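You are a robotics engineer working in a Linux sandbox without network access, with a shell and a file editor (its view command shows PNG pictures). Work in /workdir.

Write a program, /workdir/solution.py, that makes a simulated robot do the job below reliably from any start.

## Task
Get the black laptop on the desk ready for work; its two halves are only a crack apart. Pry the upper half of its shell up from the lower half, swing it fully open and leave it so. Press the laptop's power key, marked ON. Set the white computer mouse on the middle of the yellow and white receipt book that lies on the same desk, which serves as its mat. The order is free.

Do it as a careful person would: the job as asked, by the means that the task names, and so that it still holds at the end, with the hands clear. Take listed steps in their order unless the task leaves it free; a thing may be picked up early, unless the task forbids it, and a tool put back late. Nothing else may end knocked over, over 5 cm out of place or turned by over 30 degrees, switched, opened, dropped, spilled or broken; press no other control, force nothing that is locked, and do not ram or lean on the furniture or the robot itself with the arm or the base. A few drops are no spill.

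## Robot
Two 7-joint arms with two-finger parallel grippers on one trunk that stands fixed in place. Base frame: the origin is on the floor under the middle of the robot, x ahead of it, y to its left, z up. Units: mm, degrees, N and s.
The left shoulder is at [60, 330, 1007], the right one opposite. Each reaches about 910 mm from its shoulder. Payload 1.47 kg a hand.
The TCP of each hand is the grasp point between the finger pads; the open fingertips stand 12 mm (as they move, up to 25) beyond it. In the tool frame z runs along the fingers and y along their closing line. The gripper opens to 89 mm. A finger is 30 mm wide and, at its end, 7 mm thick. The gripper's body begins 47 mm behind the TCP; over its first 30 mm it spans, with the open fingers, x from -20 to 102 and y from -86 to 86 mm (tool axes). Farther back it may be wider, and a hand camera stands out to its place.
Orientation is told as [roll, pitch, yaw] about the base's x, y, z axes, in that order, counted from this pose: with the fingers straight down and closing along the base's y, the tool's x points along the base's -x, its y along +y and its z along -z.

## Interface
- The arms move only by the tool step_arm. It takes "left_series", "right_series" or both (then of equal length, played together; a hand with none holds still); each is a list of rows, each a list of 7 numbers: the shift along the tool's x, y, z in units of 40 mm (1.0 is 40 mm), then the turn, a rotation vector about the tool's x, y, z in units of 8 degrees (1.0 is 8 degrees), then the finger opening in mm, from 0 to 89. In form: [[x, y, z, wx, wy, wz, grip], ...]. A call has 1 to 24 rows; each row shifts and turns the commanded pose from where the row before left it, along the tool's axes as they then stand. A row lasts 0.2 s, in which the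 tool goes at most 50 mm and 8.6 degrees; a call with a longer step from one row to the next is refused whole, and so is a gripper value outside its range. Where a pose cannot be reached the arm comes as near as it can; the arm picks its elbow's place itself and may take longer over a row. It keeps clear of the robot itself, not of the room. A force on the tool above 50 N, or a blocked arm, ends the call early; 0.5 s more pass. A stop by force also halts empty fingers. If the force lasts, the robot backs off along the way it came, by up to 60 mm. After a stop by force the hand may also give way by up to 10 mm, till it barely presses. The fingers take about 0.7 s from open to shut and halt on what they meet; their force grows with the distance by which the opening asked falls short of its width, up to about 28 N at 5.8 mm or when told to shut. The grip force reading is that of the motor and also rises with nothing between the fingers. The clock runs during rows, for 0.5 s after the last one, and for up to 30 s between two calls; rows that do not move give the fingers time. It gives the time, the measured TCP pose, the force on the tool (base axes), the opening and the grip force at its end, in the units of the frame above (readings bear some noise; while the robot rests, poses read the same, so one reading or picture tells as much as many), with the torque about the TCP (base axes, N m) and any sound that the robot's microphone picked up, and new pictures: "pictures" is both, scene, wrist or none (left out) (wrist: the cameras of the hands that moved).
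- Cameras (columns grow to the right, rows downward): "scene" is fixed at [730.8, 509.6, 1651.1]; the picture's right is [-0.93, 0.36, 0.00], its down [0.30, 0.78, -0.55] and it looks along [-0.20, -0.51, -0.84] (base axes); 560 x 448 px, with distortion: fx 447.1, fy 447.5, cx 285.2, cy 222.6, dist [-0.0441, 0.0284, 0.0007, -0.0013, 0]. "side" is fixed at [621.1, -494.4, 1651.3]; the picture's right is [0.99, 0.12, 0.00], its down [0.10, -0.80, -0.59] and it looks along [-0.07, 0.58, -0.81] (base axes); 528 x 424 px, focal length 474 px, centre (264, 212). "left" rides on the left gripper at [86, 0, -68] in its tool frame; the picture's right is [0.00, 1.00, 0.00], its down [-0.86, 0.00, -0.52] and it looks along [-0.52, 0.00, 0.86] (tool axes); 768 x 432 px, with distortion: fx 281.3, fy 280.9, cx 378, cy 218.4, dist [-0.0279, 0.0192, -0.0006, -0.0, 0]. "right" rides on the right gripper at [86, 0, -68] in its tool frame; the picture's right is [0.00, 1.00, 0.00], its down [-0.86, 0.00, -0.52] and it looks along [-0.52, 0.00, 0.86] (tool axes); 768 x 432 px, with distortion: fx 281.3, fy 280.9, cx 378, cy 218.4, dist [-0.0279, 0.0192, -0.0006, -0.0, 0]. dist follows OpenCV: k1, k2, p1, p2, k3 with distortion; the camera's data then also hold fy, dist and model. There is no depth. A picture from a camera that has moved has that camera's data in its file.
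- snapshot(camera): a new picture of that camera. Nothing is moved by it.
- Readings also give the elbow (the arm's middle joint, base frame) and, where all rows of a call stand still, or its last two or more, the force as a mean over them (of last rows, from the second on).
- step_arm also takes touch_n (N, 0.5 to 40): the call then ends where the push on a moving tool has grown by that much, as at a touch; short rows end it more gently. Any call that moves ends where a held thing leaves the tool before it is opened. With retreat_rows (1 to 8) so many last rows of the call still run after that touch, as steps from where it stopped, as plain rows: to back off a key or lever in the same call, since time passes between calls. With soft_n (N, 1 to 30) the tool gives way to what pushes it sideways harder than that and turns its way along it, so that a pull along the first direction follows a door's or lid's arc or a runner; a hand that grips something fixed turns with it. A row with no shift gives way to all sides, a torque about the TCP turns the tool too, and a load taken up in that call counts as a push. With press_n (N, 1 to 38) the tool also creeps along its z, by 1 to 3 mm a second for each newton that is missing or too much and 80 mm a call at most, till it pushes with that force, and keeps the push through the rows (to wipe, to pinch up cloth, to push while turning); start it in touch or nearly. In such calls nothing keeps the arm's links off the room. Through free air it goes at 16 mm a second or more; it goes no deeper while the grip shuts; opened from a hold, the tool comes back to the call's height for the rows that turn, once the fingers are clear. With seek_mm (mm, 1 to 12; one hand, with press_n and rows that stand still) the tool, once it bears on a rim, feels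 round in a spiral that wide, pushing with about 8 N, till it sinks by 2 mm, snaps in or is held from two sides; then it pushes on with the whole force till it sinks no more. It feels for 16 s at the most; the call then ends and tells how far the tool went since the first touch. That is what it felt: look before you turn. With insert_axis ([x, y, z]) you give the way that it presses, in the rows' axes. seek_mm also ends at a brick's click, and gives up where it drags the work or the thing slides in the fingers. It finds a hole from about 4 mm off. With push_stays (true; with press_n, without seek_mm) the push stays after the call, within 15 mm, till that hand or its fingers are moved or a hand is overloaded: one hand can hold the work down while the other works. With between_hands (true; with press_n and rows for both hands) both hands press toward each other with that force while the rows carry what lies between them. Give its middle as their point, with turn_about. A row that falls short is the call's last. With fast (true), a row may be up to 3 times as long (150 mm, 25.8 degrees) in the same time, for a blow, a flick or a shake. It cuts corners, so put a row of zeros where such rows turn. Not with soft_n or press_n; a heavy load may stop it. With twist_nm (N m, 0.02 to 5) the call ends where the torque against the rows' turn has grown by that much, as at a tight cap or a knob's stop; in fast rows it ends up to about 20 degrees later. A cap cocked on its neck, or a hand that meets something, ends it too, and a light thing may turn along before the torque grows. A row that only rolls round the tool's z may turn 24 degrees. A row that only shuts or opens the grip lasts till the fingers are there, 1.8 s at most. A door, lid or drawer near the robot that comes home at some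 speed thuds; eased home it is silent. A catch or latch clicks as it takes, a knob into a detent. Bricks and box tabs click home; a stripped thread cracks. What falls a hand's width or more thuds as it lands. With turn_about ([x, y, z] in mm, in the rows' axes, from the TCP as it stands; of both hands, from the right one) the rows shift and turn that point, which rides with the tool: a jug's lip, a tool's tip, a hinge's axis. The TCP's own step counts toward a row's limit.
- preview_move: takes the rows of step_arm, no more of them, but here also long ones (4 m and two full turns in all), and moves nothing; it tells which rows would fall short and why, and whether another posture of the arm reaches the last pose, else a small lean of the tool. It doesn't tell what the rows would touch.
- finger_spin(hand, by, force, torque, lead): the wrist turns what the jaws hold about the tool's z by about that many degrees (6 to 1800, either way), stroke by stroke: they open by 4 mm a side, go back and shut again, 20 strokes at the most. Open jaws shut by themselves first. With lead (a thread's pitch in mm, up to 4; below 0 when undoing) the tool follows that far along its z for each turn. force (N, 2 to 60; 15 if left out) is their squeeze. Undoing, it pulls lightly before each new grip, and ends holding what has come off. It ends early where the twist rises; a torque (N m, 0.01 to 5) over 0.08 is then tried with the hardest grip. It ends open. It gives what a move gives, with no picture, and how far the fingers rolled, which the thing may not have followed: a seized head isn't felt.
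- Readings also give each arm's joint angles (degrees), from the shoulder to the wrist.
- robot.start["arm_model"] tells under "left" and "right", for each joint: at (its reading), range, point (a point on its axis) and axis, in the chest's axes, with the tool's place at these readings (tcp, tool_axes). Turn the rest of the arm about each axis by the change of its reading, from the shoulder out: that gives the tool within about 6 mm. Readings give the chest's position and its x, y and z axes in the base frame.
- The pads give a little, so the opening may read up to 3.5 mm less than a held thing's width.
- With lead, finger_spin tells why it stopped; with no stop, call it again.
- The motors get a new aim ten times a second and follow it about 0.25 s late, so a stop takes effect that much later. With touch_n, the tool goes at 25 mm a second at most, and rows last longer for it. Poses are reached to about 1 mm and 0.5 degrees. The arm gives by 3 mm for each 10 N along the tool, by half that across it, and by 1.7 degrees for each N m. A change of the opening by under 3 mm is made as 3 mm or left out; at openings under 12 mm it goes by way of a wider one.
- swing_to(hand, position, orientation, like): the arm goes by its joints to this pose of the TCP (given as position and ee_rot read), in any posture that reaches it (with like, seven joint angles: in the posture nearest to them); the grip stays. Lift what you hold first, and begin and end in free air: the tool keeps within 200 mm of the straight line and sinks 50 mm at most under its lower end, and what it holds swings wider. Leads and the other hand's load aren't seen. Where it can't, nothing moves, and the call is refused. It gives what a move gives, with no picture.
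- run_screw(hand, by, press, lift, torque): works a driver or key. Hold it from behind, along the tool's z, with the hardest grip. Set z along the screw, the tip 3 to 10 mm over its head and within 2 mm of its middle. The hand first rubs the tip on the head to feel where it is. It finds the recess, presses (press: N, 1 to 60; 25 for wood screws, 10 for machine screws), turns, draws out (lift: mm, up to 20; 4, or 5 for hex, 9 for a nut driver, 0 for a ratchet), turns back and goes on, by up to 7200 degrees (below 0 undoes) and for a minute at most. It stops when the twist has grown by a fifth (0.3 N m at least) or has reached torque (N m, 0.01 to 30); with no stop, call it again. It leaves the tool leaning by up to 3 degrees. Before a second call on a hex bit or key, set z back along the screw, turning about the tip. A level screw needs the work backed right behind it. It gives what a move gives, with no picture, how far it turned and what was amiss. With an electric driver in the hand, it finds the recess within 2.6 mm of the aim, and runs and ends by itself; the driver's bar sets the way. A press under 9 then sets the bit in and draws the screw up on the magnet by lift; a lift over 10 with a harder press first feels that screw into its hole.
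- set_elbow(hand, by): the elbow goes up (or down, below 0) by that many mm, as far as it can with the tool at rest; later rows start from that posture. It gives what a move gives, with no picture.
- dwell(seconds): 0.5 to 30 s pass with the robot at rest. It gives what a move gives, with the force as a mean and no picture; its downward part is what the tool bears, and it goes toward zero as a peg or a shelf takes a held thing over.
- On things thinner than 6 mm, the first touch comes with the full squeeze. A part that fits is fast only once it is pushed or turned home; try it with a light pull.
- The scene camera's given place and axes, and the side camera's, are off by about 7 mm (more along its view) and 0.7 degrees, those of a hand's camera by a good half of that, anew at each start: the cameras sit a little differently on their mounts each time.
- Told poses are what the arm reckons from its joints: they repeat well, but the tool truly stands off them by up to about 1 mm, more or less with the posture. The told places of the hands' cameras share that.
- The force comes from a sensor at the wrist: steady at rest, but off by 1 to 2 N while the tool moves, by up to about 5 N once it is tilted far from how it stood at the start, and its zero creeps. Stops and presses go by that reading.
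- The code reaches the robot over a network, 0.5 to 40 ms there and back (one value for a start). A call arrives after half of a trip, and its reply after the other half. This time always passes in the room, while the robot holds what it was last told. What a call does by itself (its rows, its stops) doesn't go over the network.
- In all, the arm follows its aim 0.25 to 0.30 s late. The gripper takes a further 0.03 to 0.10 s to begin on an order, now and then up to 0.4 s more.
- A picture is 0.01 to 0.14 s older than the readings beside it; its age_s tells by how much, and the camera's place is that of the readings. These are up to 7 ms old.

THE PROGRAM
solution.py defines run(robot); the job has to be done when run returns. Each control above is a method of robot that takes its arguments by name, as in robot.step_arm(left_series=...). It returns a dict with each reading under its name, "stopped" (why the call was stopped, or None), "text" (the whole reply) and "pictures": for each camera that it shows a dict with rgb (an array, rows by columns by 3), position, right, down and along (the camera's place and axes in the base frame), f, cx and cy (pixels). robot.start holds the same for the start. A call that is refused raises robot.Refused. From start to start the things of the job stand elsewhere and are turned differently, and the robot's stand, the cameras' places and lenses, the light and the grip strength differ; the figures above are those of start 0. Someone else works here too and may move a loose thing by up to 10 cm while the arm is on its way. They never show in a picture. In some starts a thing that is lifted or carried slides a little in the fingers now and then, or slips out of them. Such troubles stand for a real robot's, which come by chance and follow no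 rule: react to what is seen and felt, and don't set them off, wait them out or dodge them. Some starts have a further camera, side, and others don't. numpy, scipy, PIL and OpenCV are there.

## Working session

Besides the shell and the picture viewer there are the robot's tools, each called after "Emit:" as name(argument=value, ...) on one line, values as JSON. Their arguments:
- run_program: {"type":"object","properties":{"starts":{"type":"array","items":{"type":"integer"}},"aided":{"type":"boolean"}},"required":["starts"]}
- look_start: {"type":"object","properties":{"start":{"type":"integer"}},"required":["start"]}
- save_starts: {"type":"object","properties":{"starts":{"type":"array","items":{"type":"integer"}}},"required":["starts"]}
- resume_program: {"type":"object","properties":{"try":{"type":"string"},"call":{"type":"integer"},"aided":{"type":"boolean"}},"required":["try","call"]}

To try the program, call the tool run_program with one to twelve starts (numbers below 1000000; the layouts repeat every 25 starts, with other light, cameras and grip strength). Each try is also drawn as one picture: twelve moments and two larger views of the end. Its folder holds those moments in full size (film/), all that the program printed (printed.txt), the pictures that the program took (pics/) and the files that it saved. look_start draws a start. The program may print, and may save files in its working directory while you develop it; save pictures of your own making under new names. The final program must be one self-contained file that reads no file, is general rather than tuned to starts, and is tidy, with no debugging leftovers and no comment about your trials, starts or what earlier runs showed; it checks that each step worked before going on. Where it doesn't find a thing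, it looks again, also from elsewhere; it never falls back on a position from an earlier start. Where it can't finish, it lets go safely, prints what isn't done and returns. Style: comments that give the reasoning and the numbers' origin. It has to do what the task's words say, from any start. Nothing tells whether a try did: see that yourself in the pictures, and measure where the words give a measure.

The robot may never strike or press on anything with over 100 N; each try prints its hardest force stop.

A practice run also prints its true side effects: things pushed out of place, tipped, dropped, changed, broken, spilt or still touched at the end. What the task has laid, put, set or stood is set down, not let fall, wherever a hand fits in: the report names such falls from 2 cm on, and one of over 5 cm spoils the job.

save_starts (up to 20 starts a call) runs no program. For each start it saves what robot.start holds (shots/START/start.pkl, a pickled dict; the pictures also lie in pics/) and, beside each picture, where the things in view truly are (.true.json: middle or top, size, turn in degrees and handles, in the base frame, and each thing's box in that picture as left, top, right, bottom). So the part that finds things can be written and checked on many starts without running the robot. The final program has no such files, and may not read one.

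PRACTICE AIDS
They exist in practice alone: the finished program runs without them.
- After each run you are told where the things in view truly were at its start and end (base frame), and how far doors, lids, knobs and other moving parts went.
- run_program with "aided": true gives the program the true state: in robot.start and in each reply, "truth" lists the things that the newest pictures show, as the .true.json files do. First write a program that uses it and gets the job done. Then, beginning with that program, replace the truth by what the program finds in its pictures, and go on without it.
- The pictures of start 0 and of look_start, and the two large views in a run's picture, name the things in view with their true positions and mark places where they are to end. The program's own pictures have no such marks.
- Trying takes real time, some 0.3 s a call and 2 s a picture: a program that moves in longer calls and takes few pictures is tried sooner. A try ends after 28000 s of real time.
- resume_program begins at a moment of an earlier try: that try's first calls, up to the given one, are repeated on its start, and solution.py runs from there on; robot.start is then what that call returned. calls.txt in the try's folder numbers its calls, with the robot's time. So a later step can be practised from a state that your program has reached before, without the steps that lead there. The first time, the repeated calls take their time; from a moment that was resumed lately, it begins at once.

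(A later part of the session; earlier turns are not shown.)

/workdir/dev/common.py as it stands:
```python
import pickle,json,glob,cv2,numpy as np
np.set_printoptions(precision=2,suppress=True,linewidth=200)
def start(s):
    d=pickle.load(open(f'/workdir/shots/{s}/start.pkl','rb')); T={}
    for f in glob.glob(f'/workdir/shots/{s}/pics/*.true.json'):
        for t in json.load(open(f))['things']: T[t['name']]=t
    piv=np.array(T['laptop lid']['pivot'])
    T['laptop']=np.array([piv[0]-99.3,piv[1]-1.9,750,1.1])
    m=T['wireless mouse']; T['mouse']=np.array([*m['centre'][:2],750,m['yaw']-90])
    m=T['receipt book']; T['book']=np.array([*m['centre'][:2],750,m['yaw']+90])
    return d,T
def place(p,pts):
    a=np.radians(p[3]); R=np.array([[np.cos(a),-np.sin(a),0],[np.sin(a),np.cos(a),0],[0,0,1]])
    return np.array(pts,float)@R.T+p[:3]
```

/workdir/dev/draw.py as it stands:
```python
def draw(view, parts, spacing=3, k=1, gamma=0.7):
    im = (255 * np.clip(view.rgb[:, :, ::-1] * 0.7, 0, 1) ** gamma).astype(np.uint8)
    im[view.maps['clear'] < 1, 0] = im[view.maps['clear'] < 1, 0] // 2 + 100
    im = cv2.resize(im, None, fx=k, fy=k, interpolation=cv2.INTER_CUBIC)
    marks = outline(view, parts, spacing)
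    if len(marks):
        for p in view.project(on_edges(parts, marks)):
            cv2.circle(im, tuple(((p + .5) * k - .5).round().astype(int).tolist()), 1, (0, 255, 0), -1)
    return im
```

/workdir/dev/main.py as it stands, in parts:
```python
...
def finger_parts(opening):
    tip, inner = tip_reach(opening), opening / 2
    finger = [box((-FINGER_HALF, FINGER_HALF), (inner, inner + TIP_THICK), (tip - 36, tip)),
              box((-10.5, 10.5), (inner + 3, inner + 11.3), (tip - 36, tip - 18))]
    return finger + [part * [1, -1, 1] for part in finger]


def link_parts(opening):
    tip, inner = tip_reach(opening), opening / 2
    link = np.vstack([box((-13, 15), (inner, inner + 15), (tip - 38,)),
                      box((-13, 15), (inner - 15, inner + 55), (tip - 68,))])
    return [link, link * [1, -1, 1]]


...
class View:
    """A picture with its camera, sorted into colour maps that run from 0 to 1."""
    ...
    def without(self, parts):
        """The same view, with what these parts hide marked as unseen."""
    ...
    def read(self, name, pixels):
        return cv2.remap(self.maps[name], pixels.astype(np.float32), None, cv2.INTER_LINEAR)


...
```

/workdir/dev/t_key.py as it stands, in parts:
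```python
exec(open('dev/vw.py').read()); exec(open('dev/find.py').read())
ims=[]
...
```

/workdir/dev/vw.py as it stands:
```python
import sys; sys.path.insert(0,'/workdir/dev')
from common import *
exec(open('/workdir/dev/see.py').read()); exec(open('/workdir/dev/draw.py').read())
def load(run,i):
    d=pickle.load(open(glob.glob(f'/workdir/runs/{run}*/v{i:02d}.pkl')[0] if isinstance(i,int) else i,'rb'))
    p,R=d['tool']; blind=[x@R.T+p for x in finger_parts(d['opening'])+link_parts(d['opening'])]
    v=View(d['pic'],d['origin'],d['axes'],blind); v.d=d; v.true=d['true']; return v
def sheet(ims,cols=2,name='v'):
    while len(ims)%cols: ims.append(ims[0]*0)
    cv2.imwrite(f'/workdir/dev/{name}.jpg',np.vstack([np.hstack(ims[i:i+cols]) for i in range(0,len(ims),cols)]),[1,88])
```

```bash
cd /workdir; cut -c1-175 runs/011_start15/log.txt | sed 's/  */ /g' | awk '!/swing/ || NR>60' | sed -n '3,200p' | awk 'NR<45 || NR>52'
```

```text
v01 laptop [721. -63.6 746.9 0.9 9.8] err [ 1.5 0.3 -3.1 -0.2 -0.2] q [0.89, 0.53, 0.47, 0.41]
 18.9 step_ r [ 500. -190.2 949.9] F [0. 0.2 0. ] op 0.0 q [-15 -15 42 162 22 -22 -1] 
 22.6 step_ r [ 545.6 -133.8 839.2] F [-0.1 0.3 0.2] op 0.0 q [ 36 38 -14 148 0 -73 99] 
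 24.0 step_ l [500.2 190.4 950.2] F [ 0.2 -0.5 0.2] op 0.0 q [-17 -16 44 162 19 -21 2] 
 27.5 step_ l [541.2 25.7 834.4] F [ 0.2 -0.6 0.2] op 0.0 q [ 42 34 1 138 27 -53 86] 
v03 laptop [721. -66.8 748.7 1.1 10. ] err [ 1.5 -2.9 -1.3 -0.1 0. ] q [0.81, 0.8, 0.8, 0.77, 0.54]
 31.1 step_ l [566.7 1.4 782. ] F [ 0.1 -0.9 -0.2] op 0.0 q [ 42 46 1 127 26 -54 86] 
 33.5 step_ l {'touch_n': 6} [610.7 2.5 782.5] F [ 0. -0.7 0. ] op 0.0 q [ 39 49 0 120 23 -49 85] 
 35.3 step_ l {'touch_n': 4} [610.5 2. 778.4] F [ 0.3 -0.6 0.4] op 0.0 q [ 40 50 0 119 23 -50 85] stopped in row 7 (left hand): TOUCH now li 
 37.5 step_ l {'press_n': 30} [609.1 2.7 778. ] F [ 4.3 -0.9 30.9] op 0.0 q [ 39 52 0 118 22 -54 86] 
 38.9 step_ r [ 571.1 -118. 782.7] F [-0.4 0.2 0.2] op 0.0 q [ 34 51 -11 136 2 -74 100] 
 41.2 step_ r {'touch_n': 8} [ 615. -117.6 783. ] F [-0.6 0.7 -0.5] op 0.0 q [ 33 52 -13 129 -1 -68 101] 
 46.6 step_ r [ 683.4 -113.6 901.3] F [ -5.7 0.3 -12.9] op 0.0 q [ 33 48 -13 119 9 -68 98] 
 50.8 step_ r [ 786.8 -106.9 943.8] F [-10.8 1.6 -5.8] op 0.0 q [ 32 54 -15 96 15 -51 94] 
 51.5 step_ r [ 789.5 -107. 944.2] F [-11.1 2.1 -5.5] op 0.0 q [ 32 54 -15 95 15 -50 94] 
 52.3 step_ r [ 791.7 -106.8 944.5] F [-11.2 1.7 -5.4] op 0.0 q [ 32 54 -15 95 15 -50 94] 
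 53.1 step_ r [ 794.4 -106.8 944.9] F [-11.4 1.5 -5.3] op 0.0 q [ 31 54 -15 94 15 -50 94] 
 53.8 step_ r [ 796.5 -106.7 944.8] F [-11.4 1.5 -5.3] op 0.0 q [ 31 55 -15 93 15 -49 94] 
 54.6 step_ r [ 799.6 -106.8 945.2] F [-11.3 1.6 -5.1] op 0.0 q [ 31 55 -15 92 15 -49 94] 
 55.4 step_ r [ 801.9 -106.8 945.1] F [-11.3 1.7 -4.1] op 0.0 q [ 31 56 -15 92 15 -49 94] 
 56.1 step_ r [ 804.3 -106.5 945. ] F [-11.3 1.3 0.2] op 0.0 q [ 31 56 -15 91 15 -48 94] 
 56.9 step_ r [ 806.8 -106.6 944.8] F [-11.3 1.6 0.1] op 0.0 q [ 30 56 -15 90 15 -48 94] 
 57.7 step_ r [ 809.4 -106.5 944.9] F [-11.3 1.9 0.2] op 0.0 q [ 30 57 -15 90 15 -48 94] 
 58.4 step_ r [ 811.7 -106.6 945. ] F [-12.1 1.7 0.2] op 0.0 q [ 30 57 -15 89 15 -47 94] 
 59.2 step_ r [ 813.5 -105.7 946.6] F [-15.5 1.6 0.1] op 0.0 q [ 30 57 -15 88 15 -47 94] 
 60.0 step_ r [ 815.7 -105.1 947.3] F [-15.5 2.7 -1.2] op 0.0 q [ 30 58 -15 87 15 -47 94] 
 60.7 step_ r [ 817.5 -104.6 947.7] F [-17.1 3. -0.4] op 0.0 q [ 30 58 -15 87 15 -47 94] 
 63.1 step_ r [ 807.1 -106.1 940.4] F [-0.4 0.2 0.1] op 0.0 q [ 30 57 -14 90 15 -48 94] 
 64.9 step_ r [ 737.7 -116.7 947.4] F [-0.5 0.2 0.2] op 0.0 q [ 34 47 -15 110 15 -58 95] 
 66.8 step_ r [ 600.4 -116.7 948.3] F [-0.5 0.3 0.3] op 0.0 q [ 43 34 -13 138 23 -73 93] 
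 72.3 step_ l [608.6 2.6 781.2] F [ 0.4 -0.6 -0.1] op 0.0 q [ 39 49 0 120 24 -50 84] 
 74.0 step_ l [551.1 22.7 816.8] F [ 0.1 -0.7 0. ] op 0.0 q [ 40 38 2 135 26 -54 84] 
 75.4 step_ l [550.9 23.2 909.5] F [ 0.1 -0.4 0.3] op 0.0 q [ 43 21 2 138 34 -42 76] 
 79.0 step_ r [ 500.8 -189.6 950.2] F [-0.5 0.3 0.4] op 88.8 q [-18 -16 44 162 20 -21 1] 
 80.4 step_ l [500.1 190. 949.9] F [ 0. -0.5 0.2] op 88.8 q [-16 -16 43 163 19 -22 1] 
v05 laptop [725. -60.8 750.1 2.9 93.3] err [-0.6 0.1 0.1 0.1 -1.7] q [0.73, 0.73, 0.69, 0.43]
v05 ON key [ 810. -176.7 762.1] err [-1. 0.3 2.1] q [0.94, 0.92]
 84.2 step_ r [ 500.8 -189.6 950.2] F [-0.4 0.3 0.4] op 0.0 q [-18 -16 45 162 20 -21 1] 
 90.3 step_ r [ 729.2 -177.4 855.4] F [-0.7 0.3 0.1] op 0.0 q [ 26 34 -16 110 -15 -2 119] 
 92.7 step_ r {'touch_n': 6} [ 764.3 -177.1 829.7] F [-0.7 0.2 0.3] op 0.0 q [ 22 42 -12 100 -14 0 117] 
v06 ON key [ 810.6 -177.6 762.1] err [-0.4 -0.6 2.1] q [0.93]
 96.3 step_ r {'touch_n': 6} [ 798. -178.3 796.8] F [-0.5 0.2 0.2] op 0.0 q [ 19 51 -10 89 -13 1 115] 
 97.7 step_ r {'touch_n': 6} [ 800.5 -177.8 787.5] F [-0.5 0.3 0.3] op 0.0 q [ 19 53 -10 88 -12 1 115] 
 100.2 step_ r {'touch_n': 8} [ 800.5 -177.8 780.9] F [-2.3 -0.5 4.4] op 0.0 q [ 19 54 -11 88 -12 0 115] click
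 117.6 swing r [ 645.7 -383.6 934.2] F [-0.3 0.3 0.4] op 88.8 q [ 1 25 -8 90 3 66 45] 
 118.8 step_ r [ 646.2 -382.6 934.1] F [-0.5 0.3 0.3] op 68.0 q [ 1 25 -8 90 3 66 45] 
 120.7 step_ r [ 685.9 -383.2 861.7] F [-0.4 0.3 0.1] op 68.0 q [ 0 36 -7 84 5 60 45] 
v09 mouse [ 686.2 -383.4 750.1 -51.8] err [ -0.8 0.6 0.1 180.2] q [0.95]
 123.1 step_ r [ 686.1 -383.5 817.6] F [-0.4 0.6 0.3] op 68.0 q [ 0 40 -6 85 5 55 44] 
v10 mouse None err q []
SETBACK the mouse is not seen
 125.5 step_ r [ 686.1 -383.4 817.8] F [-0.5 0.6 0.3] op 70.8 q [ 0 40 -6 85 5 55 44] 
 127.2 step_ r [ 686.1 -383.7 887.9] F [-0.8 0.3 0.2] op 70.8 q [ 0 35 -7 81 4 64 44] 
 129.4 step_ r [ 600.2 -383.3 909.9] F [-0.7 0.1 0.3] op 70.8 q [ 2 17 -8 105 3 58 44] 
 131.3 swing r [ 469.9 -290.4 1019.5] F [-0.4 0.2 0.4] op 70.8 q [ 10 -39 -6 167 -5 3 0] 
 132.3 step_ r [ 469.9 -290.4 1019.7] F [-0.6 0.1 0.5] op 88.8 q [ 10 -39 -6 167 -5 3 0] 
 133.5 swing l [ 469.8 289.5 1020.3] F [ 0. -0.4 0.2] op 88.8 q [ 8 -39 -2 167 7 3 -9] 
v12 laptop [725.4 -61.9 750.1 2.9 94.9] err [-0.3 -0.9 0.1 0. -0.1] q [0.72, 0.56, 0.55, 0.48]
v12 book [706.9 185.9 750.1 89.4] err [-3.1 0.9 0.1 -0.6] q [0.81, 0.62]
v12 mouse [ 676.6 -302.1 750.1 -47.5] err [ -2.4 -0.1 0.1 179.5] q [0.81, 0.41, 0.28, 0.26, 0.16]
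 138.5 swing l [450.3 429.2 999.5] F [ 0. -0.5 0.4] op 88.8 q [ -1 -39 -17 162 3 18 -21] 
 140.8 swing r [ 637.2 -302. 933.5] F [-0.7 0.1 0.4] op 88.8 q [ 18 23 -18 94 8 65 45] 
 142.0 step_ r [ 637.1 -302.1 933.6] F [-0.7 0.1 0.5] op 68.0 q [ 18 23 -18 94 8 65 45] 
 143.8 step_ r [ 676.2 -301.9 861.7] F [-0.2 0.3 1.1] op 68.0 q [ 15 36 -16 86 11 60 44] 
v13 mouse [ 678.2 -301. 750.1 -46.8] err [ -0.8 1. 0.1 180.2] q [0.95]
 146.0 step_ r [ 678.5 -301.2 817.9] F [-0.5 0.1 0.6] op 68.0 q [ 15 39 -15 89 12 54 42] 
v14 mouse [ 678. -301.2 750.1 -46.7] err [ -1. 0.8 0.1 180.3] q [0.94]
 148.4 step_ r {'touch_n': 4} [ 677.8 -300.8 801.4] F [-0.6 0.2 0.3] op 68.0 q [ 15 40 -15 89 12 52 42] 
 151.0 step_ r {'touch_n': 4} [ 677.4 -301.3 773.6] F [-0.6 0. 0.5] op 68.0 q [ 14 43 -14 90 13 49 41] 
 152.5 step_ r [ 677.4 -301.4 773.7] F [-0.5 0.2 0.6] op 55.6 q [ 14 43 -14 90 13 49 41] 
 153.9 step_ r [ 677.3 -301.6 787.9] F [-0.6 0.2 -0.6] op 55.6 q [ 14 41 -14 90 13 51 41] 
 157.0 step_ r {'touch_n': 5} [ 620.7 -275.1 788. ] F [-0.3 0.2 -0.3] op 55.6 q [ 20 32 -15 105 11 44 46] 
v15 held [ 0.5 -0.3 -0.6 -1.2] err [ -0.7 0.4 -0.5 179.6] 0.56
 160.6 step_ r {'touch_n': 3} [ 621.4 -274.9 773.8] F [-1. 0.1 0.8] op 55.6 q [ 19 34 -15 105 12 42 45] stopped in row 10 (right hand): TOUCH now 
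 161.8 step_ r {'touch_n': 3} [ 620.5 -275.5 773.8] F [-1. 0.1 1.1] op 55.6 q [ 19 34 -15 106 12 42 45] stopped in row 3 (right hand): TOUCH now l 
 162.8 step_ r [ 620.4 -275.5 773.8] F [-0.6 0. 0.4] op 69.9 q [ 19 34 -15 106 12 42 45] 
 164.5 step_ r [ 620. -275.2 844.2] F [-0.8 0.2 0.3] op 69.9 q [ 20 26 -16 104 9 51 47] 
 165.7 step_ r [ 600.4 -275. 909.9] F [-0.6 0.3 0.4] op 69.9 q [ 22 18 -18 105 6 58 49] 
 167.6 swing r [ 469.5 -289.8 1020.1] F [-0.7 0.3 0.5] op 69.9 q [ 10 -40 -6 167 -4 2 -1] 
 168.6 step_ r [ 470. -289.8 1020.1] F [-0.6 0. 0.6] op 88.8 q [ 10 -40 -6 167 -4 3 -1] 
 169.8 swing l [ 470.2 289.2 1019.4] F [ 0.1 -0.6 0.2] op 88.8 q [ 8 -39 -1 166 7 3 -8] 
v17 laptop [725. -61.1 750.1 2.8 94.2] err [-0.6 -0.1 0.1 -0. -0.8] q [0.72, 0.55, 0.46, 0.39]
v17 book [706.6 185.7 750.1 89.4] err [-3.4 0.7 0.1 -0.6] q [0.89, 0.58]
v17 mouse [ 619.6 -277.1 750.1 -51.2] err [ -2.4 -1.1 0.1 176.8] q [0.69, 0.67, 0.44, 0.31, 0.21]
 174.3 swing r [ 449.7 -430.5 1000.3] F [-0.6 0.4 0.5] op 88.8 q [ 0 -39 -18 162 2 18 -20] 
 177.3 swing l [ 542. -228. 914.9] F [-0.2 -1. 0.4] op 88.8 q [ 41 35 8 99 -12 1 7] 
 179.1 step_ l [ 541. -229.1 914.8] F [-0.2 -0.6 0.2] op 67.6 q [ 42 35 7 99 -12 2 7] 
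 180.8 step_ l [ 583.1 -232.1 843.6] F [-0.4 -0.6 0.2] op 67.6 q [ 39 48 8 90 -13 -2 4] 
v18 mouse [ 621.3 -276.1 750.1 -46.2] err [ -0.7 -0.1 0.1 181.8] q [0.79]
 183.9 step_ l [ 603.3 -255.4 812.8] F [-0.2 -0.7 0. ] op 67.6 q [ 46 57 0 78 -10 0 10] 
v19 mouse [ 619.9 -275.4 750.1 -46.7] err [ -2.1 0.6 0.1 181.3] q [0.81]
 187.3 step_ l {'touch_n': 4} [ 615.7 -272.1 806. ] F [-0.1 -0.6 0. ] op 67.6 q [ 46 62 1 69 -10 4 8] 
 189.9 step_ l {'touch_n': 4} [ 616.8 -272.5 778.1] F [-0.3 -0.5 0.1] op 67.6 q [ 46 66 1 67 -10 2 9] 
 191.4 step_ l [ 616.9 -272.4 778.3] F [-0.4 -0.3 0. ] op 55.6 q [ 46 66 1 67 -10 2 8] 
 193.4 step_ l [ 616.5 -272.5 803.1] F [-0.3 -0.6 -0.6] op 55.6 q [ 46 63 1 69 -10 4 8] 
 195.9 step_ l {'touch_n': 5} [ 656.9 -249.2 802.6] F [-0.1 -0.6 -0.8] op 55.6 q [42 66 2 63 -9 6 7] 
v20 held [ 0.5 -0.7 -2.6 -1.5] err [ -0.7 1. -3. 179.4] 0.82
 202.4 step_ l {'touch_n': 5} [ 650.3 -130.3 804.3] F [-0.2 -0.6 -0.6] op 55.6 q [38 50 -2 94 -9 -9 9] 
 205.8 step_ l {'touch_n': 5} [646.3 -62. 804.9] F [-0.4 -0.8 -0.9] op 55.6 q [ 35 43 -3 107 -9 -15 9] 
v21 held [ 0.1 -0.2 0.6 -1.8] err [ -0.6 0.7 -1.3 179.5] 0.83
 212.2 step_ l {'touch_n': 5} [639.5 56.7 804.7] F [-0.3 -0.7 -0.6] op 55.6 q [ 32 36 -10 122 -12 -23 15] 
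 215.6 step_ l {'touch_n': 5} [635.3 124.9 804.8] F [-0.6 -1.2 -0.5] op 55.6 q [ 28 33 -12 129 -12 -27 14] 
v22 held [-0.3 -0.1 -0.5 -1.7] err [ -0.4 -0.3 -1.8 179.7] 0.82
 221.0 step_ l {'touch_n': 5} [701. 187.6 805.1] F [-0.4 -0.7 -0.5] op 55.6 q [ 18 38 -10 118 -15 -21 16] 
v23 held [ 0.1 0.3 -0.4 -1.5] err [ -0.4 0.4 -2.7 180. ] 0.71
v23 book [708.7 182.9 750.1 89.7] err [-1.3 -2.1 0.1 -0.3] q [0.86, 0.86, 0.26]
 223.5 step_ l {'touch_n': 5} [703.6 184.7 806.2] F [-0.5 -0.5 -0.6] op 55.6 q [ 19 38 -10 118 -15 -21 16] 
v24 held [ 0. 0. 0.2 -1.1] err [ -1. 0.4 -3. 180.1] 0.73
v24 book [709.1 183. 750.1 89.8] err [-0.9 -2. 0.1 -0.2] q [0.9, 0.9, 0.33]
 227.9 step_ l {'touch_n': 3} [703.9 184.4 788.4] F [-0.1 -0.7 0.5] op 55.6 q [ 19 41 -10 117 -14 -23 16] stopped in row 12 (left hand): TOUCH now l 
 229.1 step_ l {'touch_n': 3} [703.3 184.6 788.5] F [-0.1 -0.7 0.8] op 55.6 q [ 19 41 -10 117 -14 -23 16] stopped in row 3 (left hand): TOUCH now li 
 230.0 step_ l [703.3 184.7 788.4] F [-0.2 -0.6 0.2] op 69.5 q [ 19 41 -10 117 -14 -23 16] 
 231.8 step_ l [654.1 196.2 837.6] F [-0.2 -0.6 0. ] op 69.5 q [ 21 27 -12 130 -14 -23 15] 
 234.0 step_ l [601.1 195.1 909.4] F [-0.3 -0.8 0.4] op 69.5 q [ 32 8 -19 142 -7 -16 8] 
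 235.7 swing l [ 469.7 290.2 1019.2] F [-0.3 -0.9 0.3] op 69.5 q [ 10 -39 -6 167 -3 2 -2] 
 236.7 swing r [ 470. -289.8 1019.1] F [-0.6 0.3 0.4] op 88.8 q [ 8 -39 -2 166 6 3 -7] 
 237.7 step_ l [ 470.6 289.5 1020.2] F [-0.4 -1. 0.1] op 88.4 q [ 9 -39 -5 167 -3 2 -1] 
v26 laptop [725. -61.4 750.1 2.7 94.5] err [-0.6 -0.4 0.1 -0.2 -0.5] q [0.69, 0.5, 0.49, 0.39]
v26 book [706.6 185.7 750.1 89.5] err [-3.4 0.7 0.1 -0.5] q [0.65, 0.33]
v26 mouse [704.8 184.7 760.1 -15.5] err [ -5.2 1.7 0.1 178.5] q [0.79, 0.65, 0.44, 0.31, 0.2]
```

View /workdir/runs/011_start15/film.png

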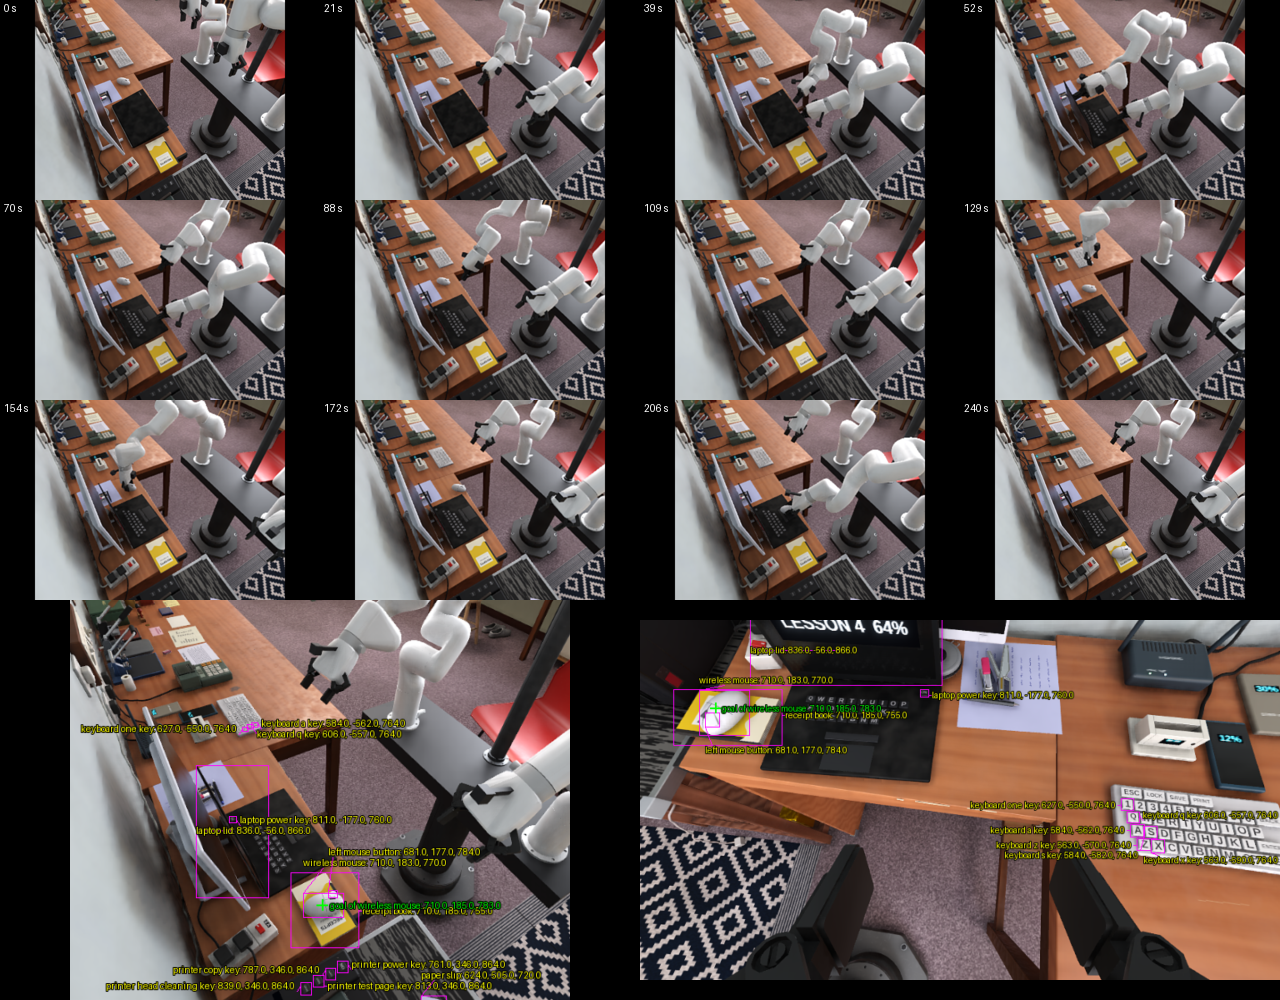

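```bash
cd /workdir; python - <<'E'
exec(open('dev/main.py').read()); exec(open('dev/draw.py').read().replace('on_edges','marked').replace("view.rgb[:, :, ::-1] * 0.7","view.d['pic']['rgb'][:,:,::-1]/255."))
open('dev/vw.py','w').write('''import sys; sys.path.insert(0,'/workdir/dev')
from common import *
exec(open('/workdir/dev/main.py').read()); exec(open('/workdir/dev/draw.py').read().replace('on_edges','marked').replace("view.rgb[:, :, ::-1] * 0.7","view.d['pic']['rgb'][:,:,::-1]/255."))
def load(run,i):
    d=pickle.load(open(glob.glob(f'/workdir/runs/{run}*/v{i:02d}.pkl')[0] if isinstance(i,int) else i,'rb'))
    p,R=d['tool']; blind=[x@R.T+p for x in finger_parts(d['opening'])+link_parts(d['opening'])]
    v=View(d['pic'],d['origin'],d['axes']).without(blind); v.d=d; v.true=d['true']; return v
def sheet(ims,cols=2,name='v'):
    while len(ims)%cols: ims.append(ims[0]*0)
    cv2.imwrite(f'/workdir/dev/{name}.jpg',np.vstack([np.hstack(ims[i:i+cols]) for i in range(0,len(ims),cols)]),[1,88])
NONE=[np.zeros((0,3))]
''')
E
python - <<'E'
exec(open('dev/vw.py').read())
sheet([draw(load('011',i),NONE) for i in (4,7,11,12,24,26)])
E
```

```text
(no output)
```

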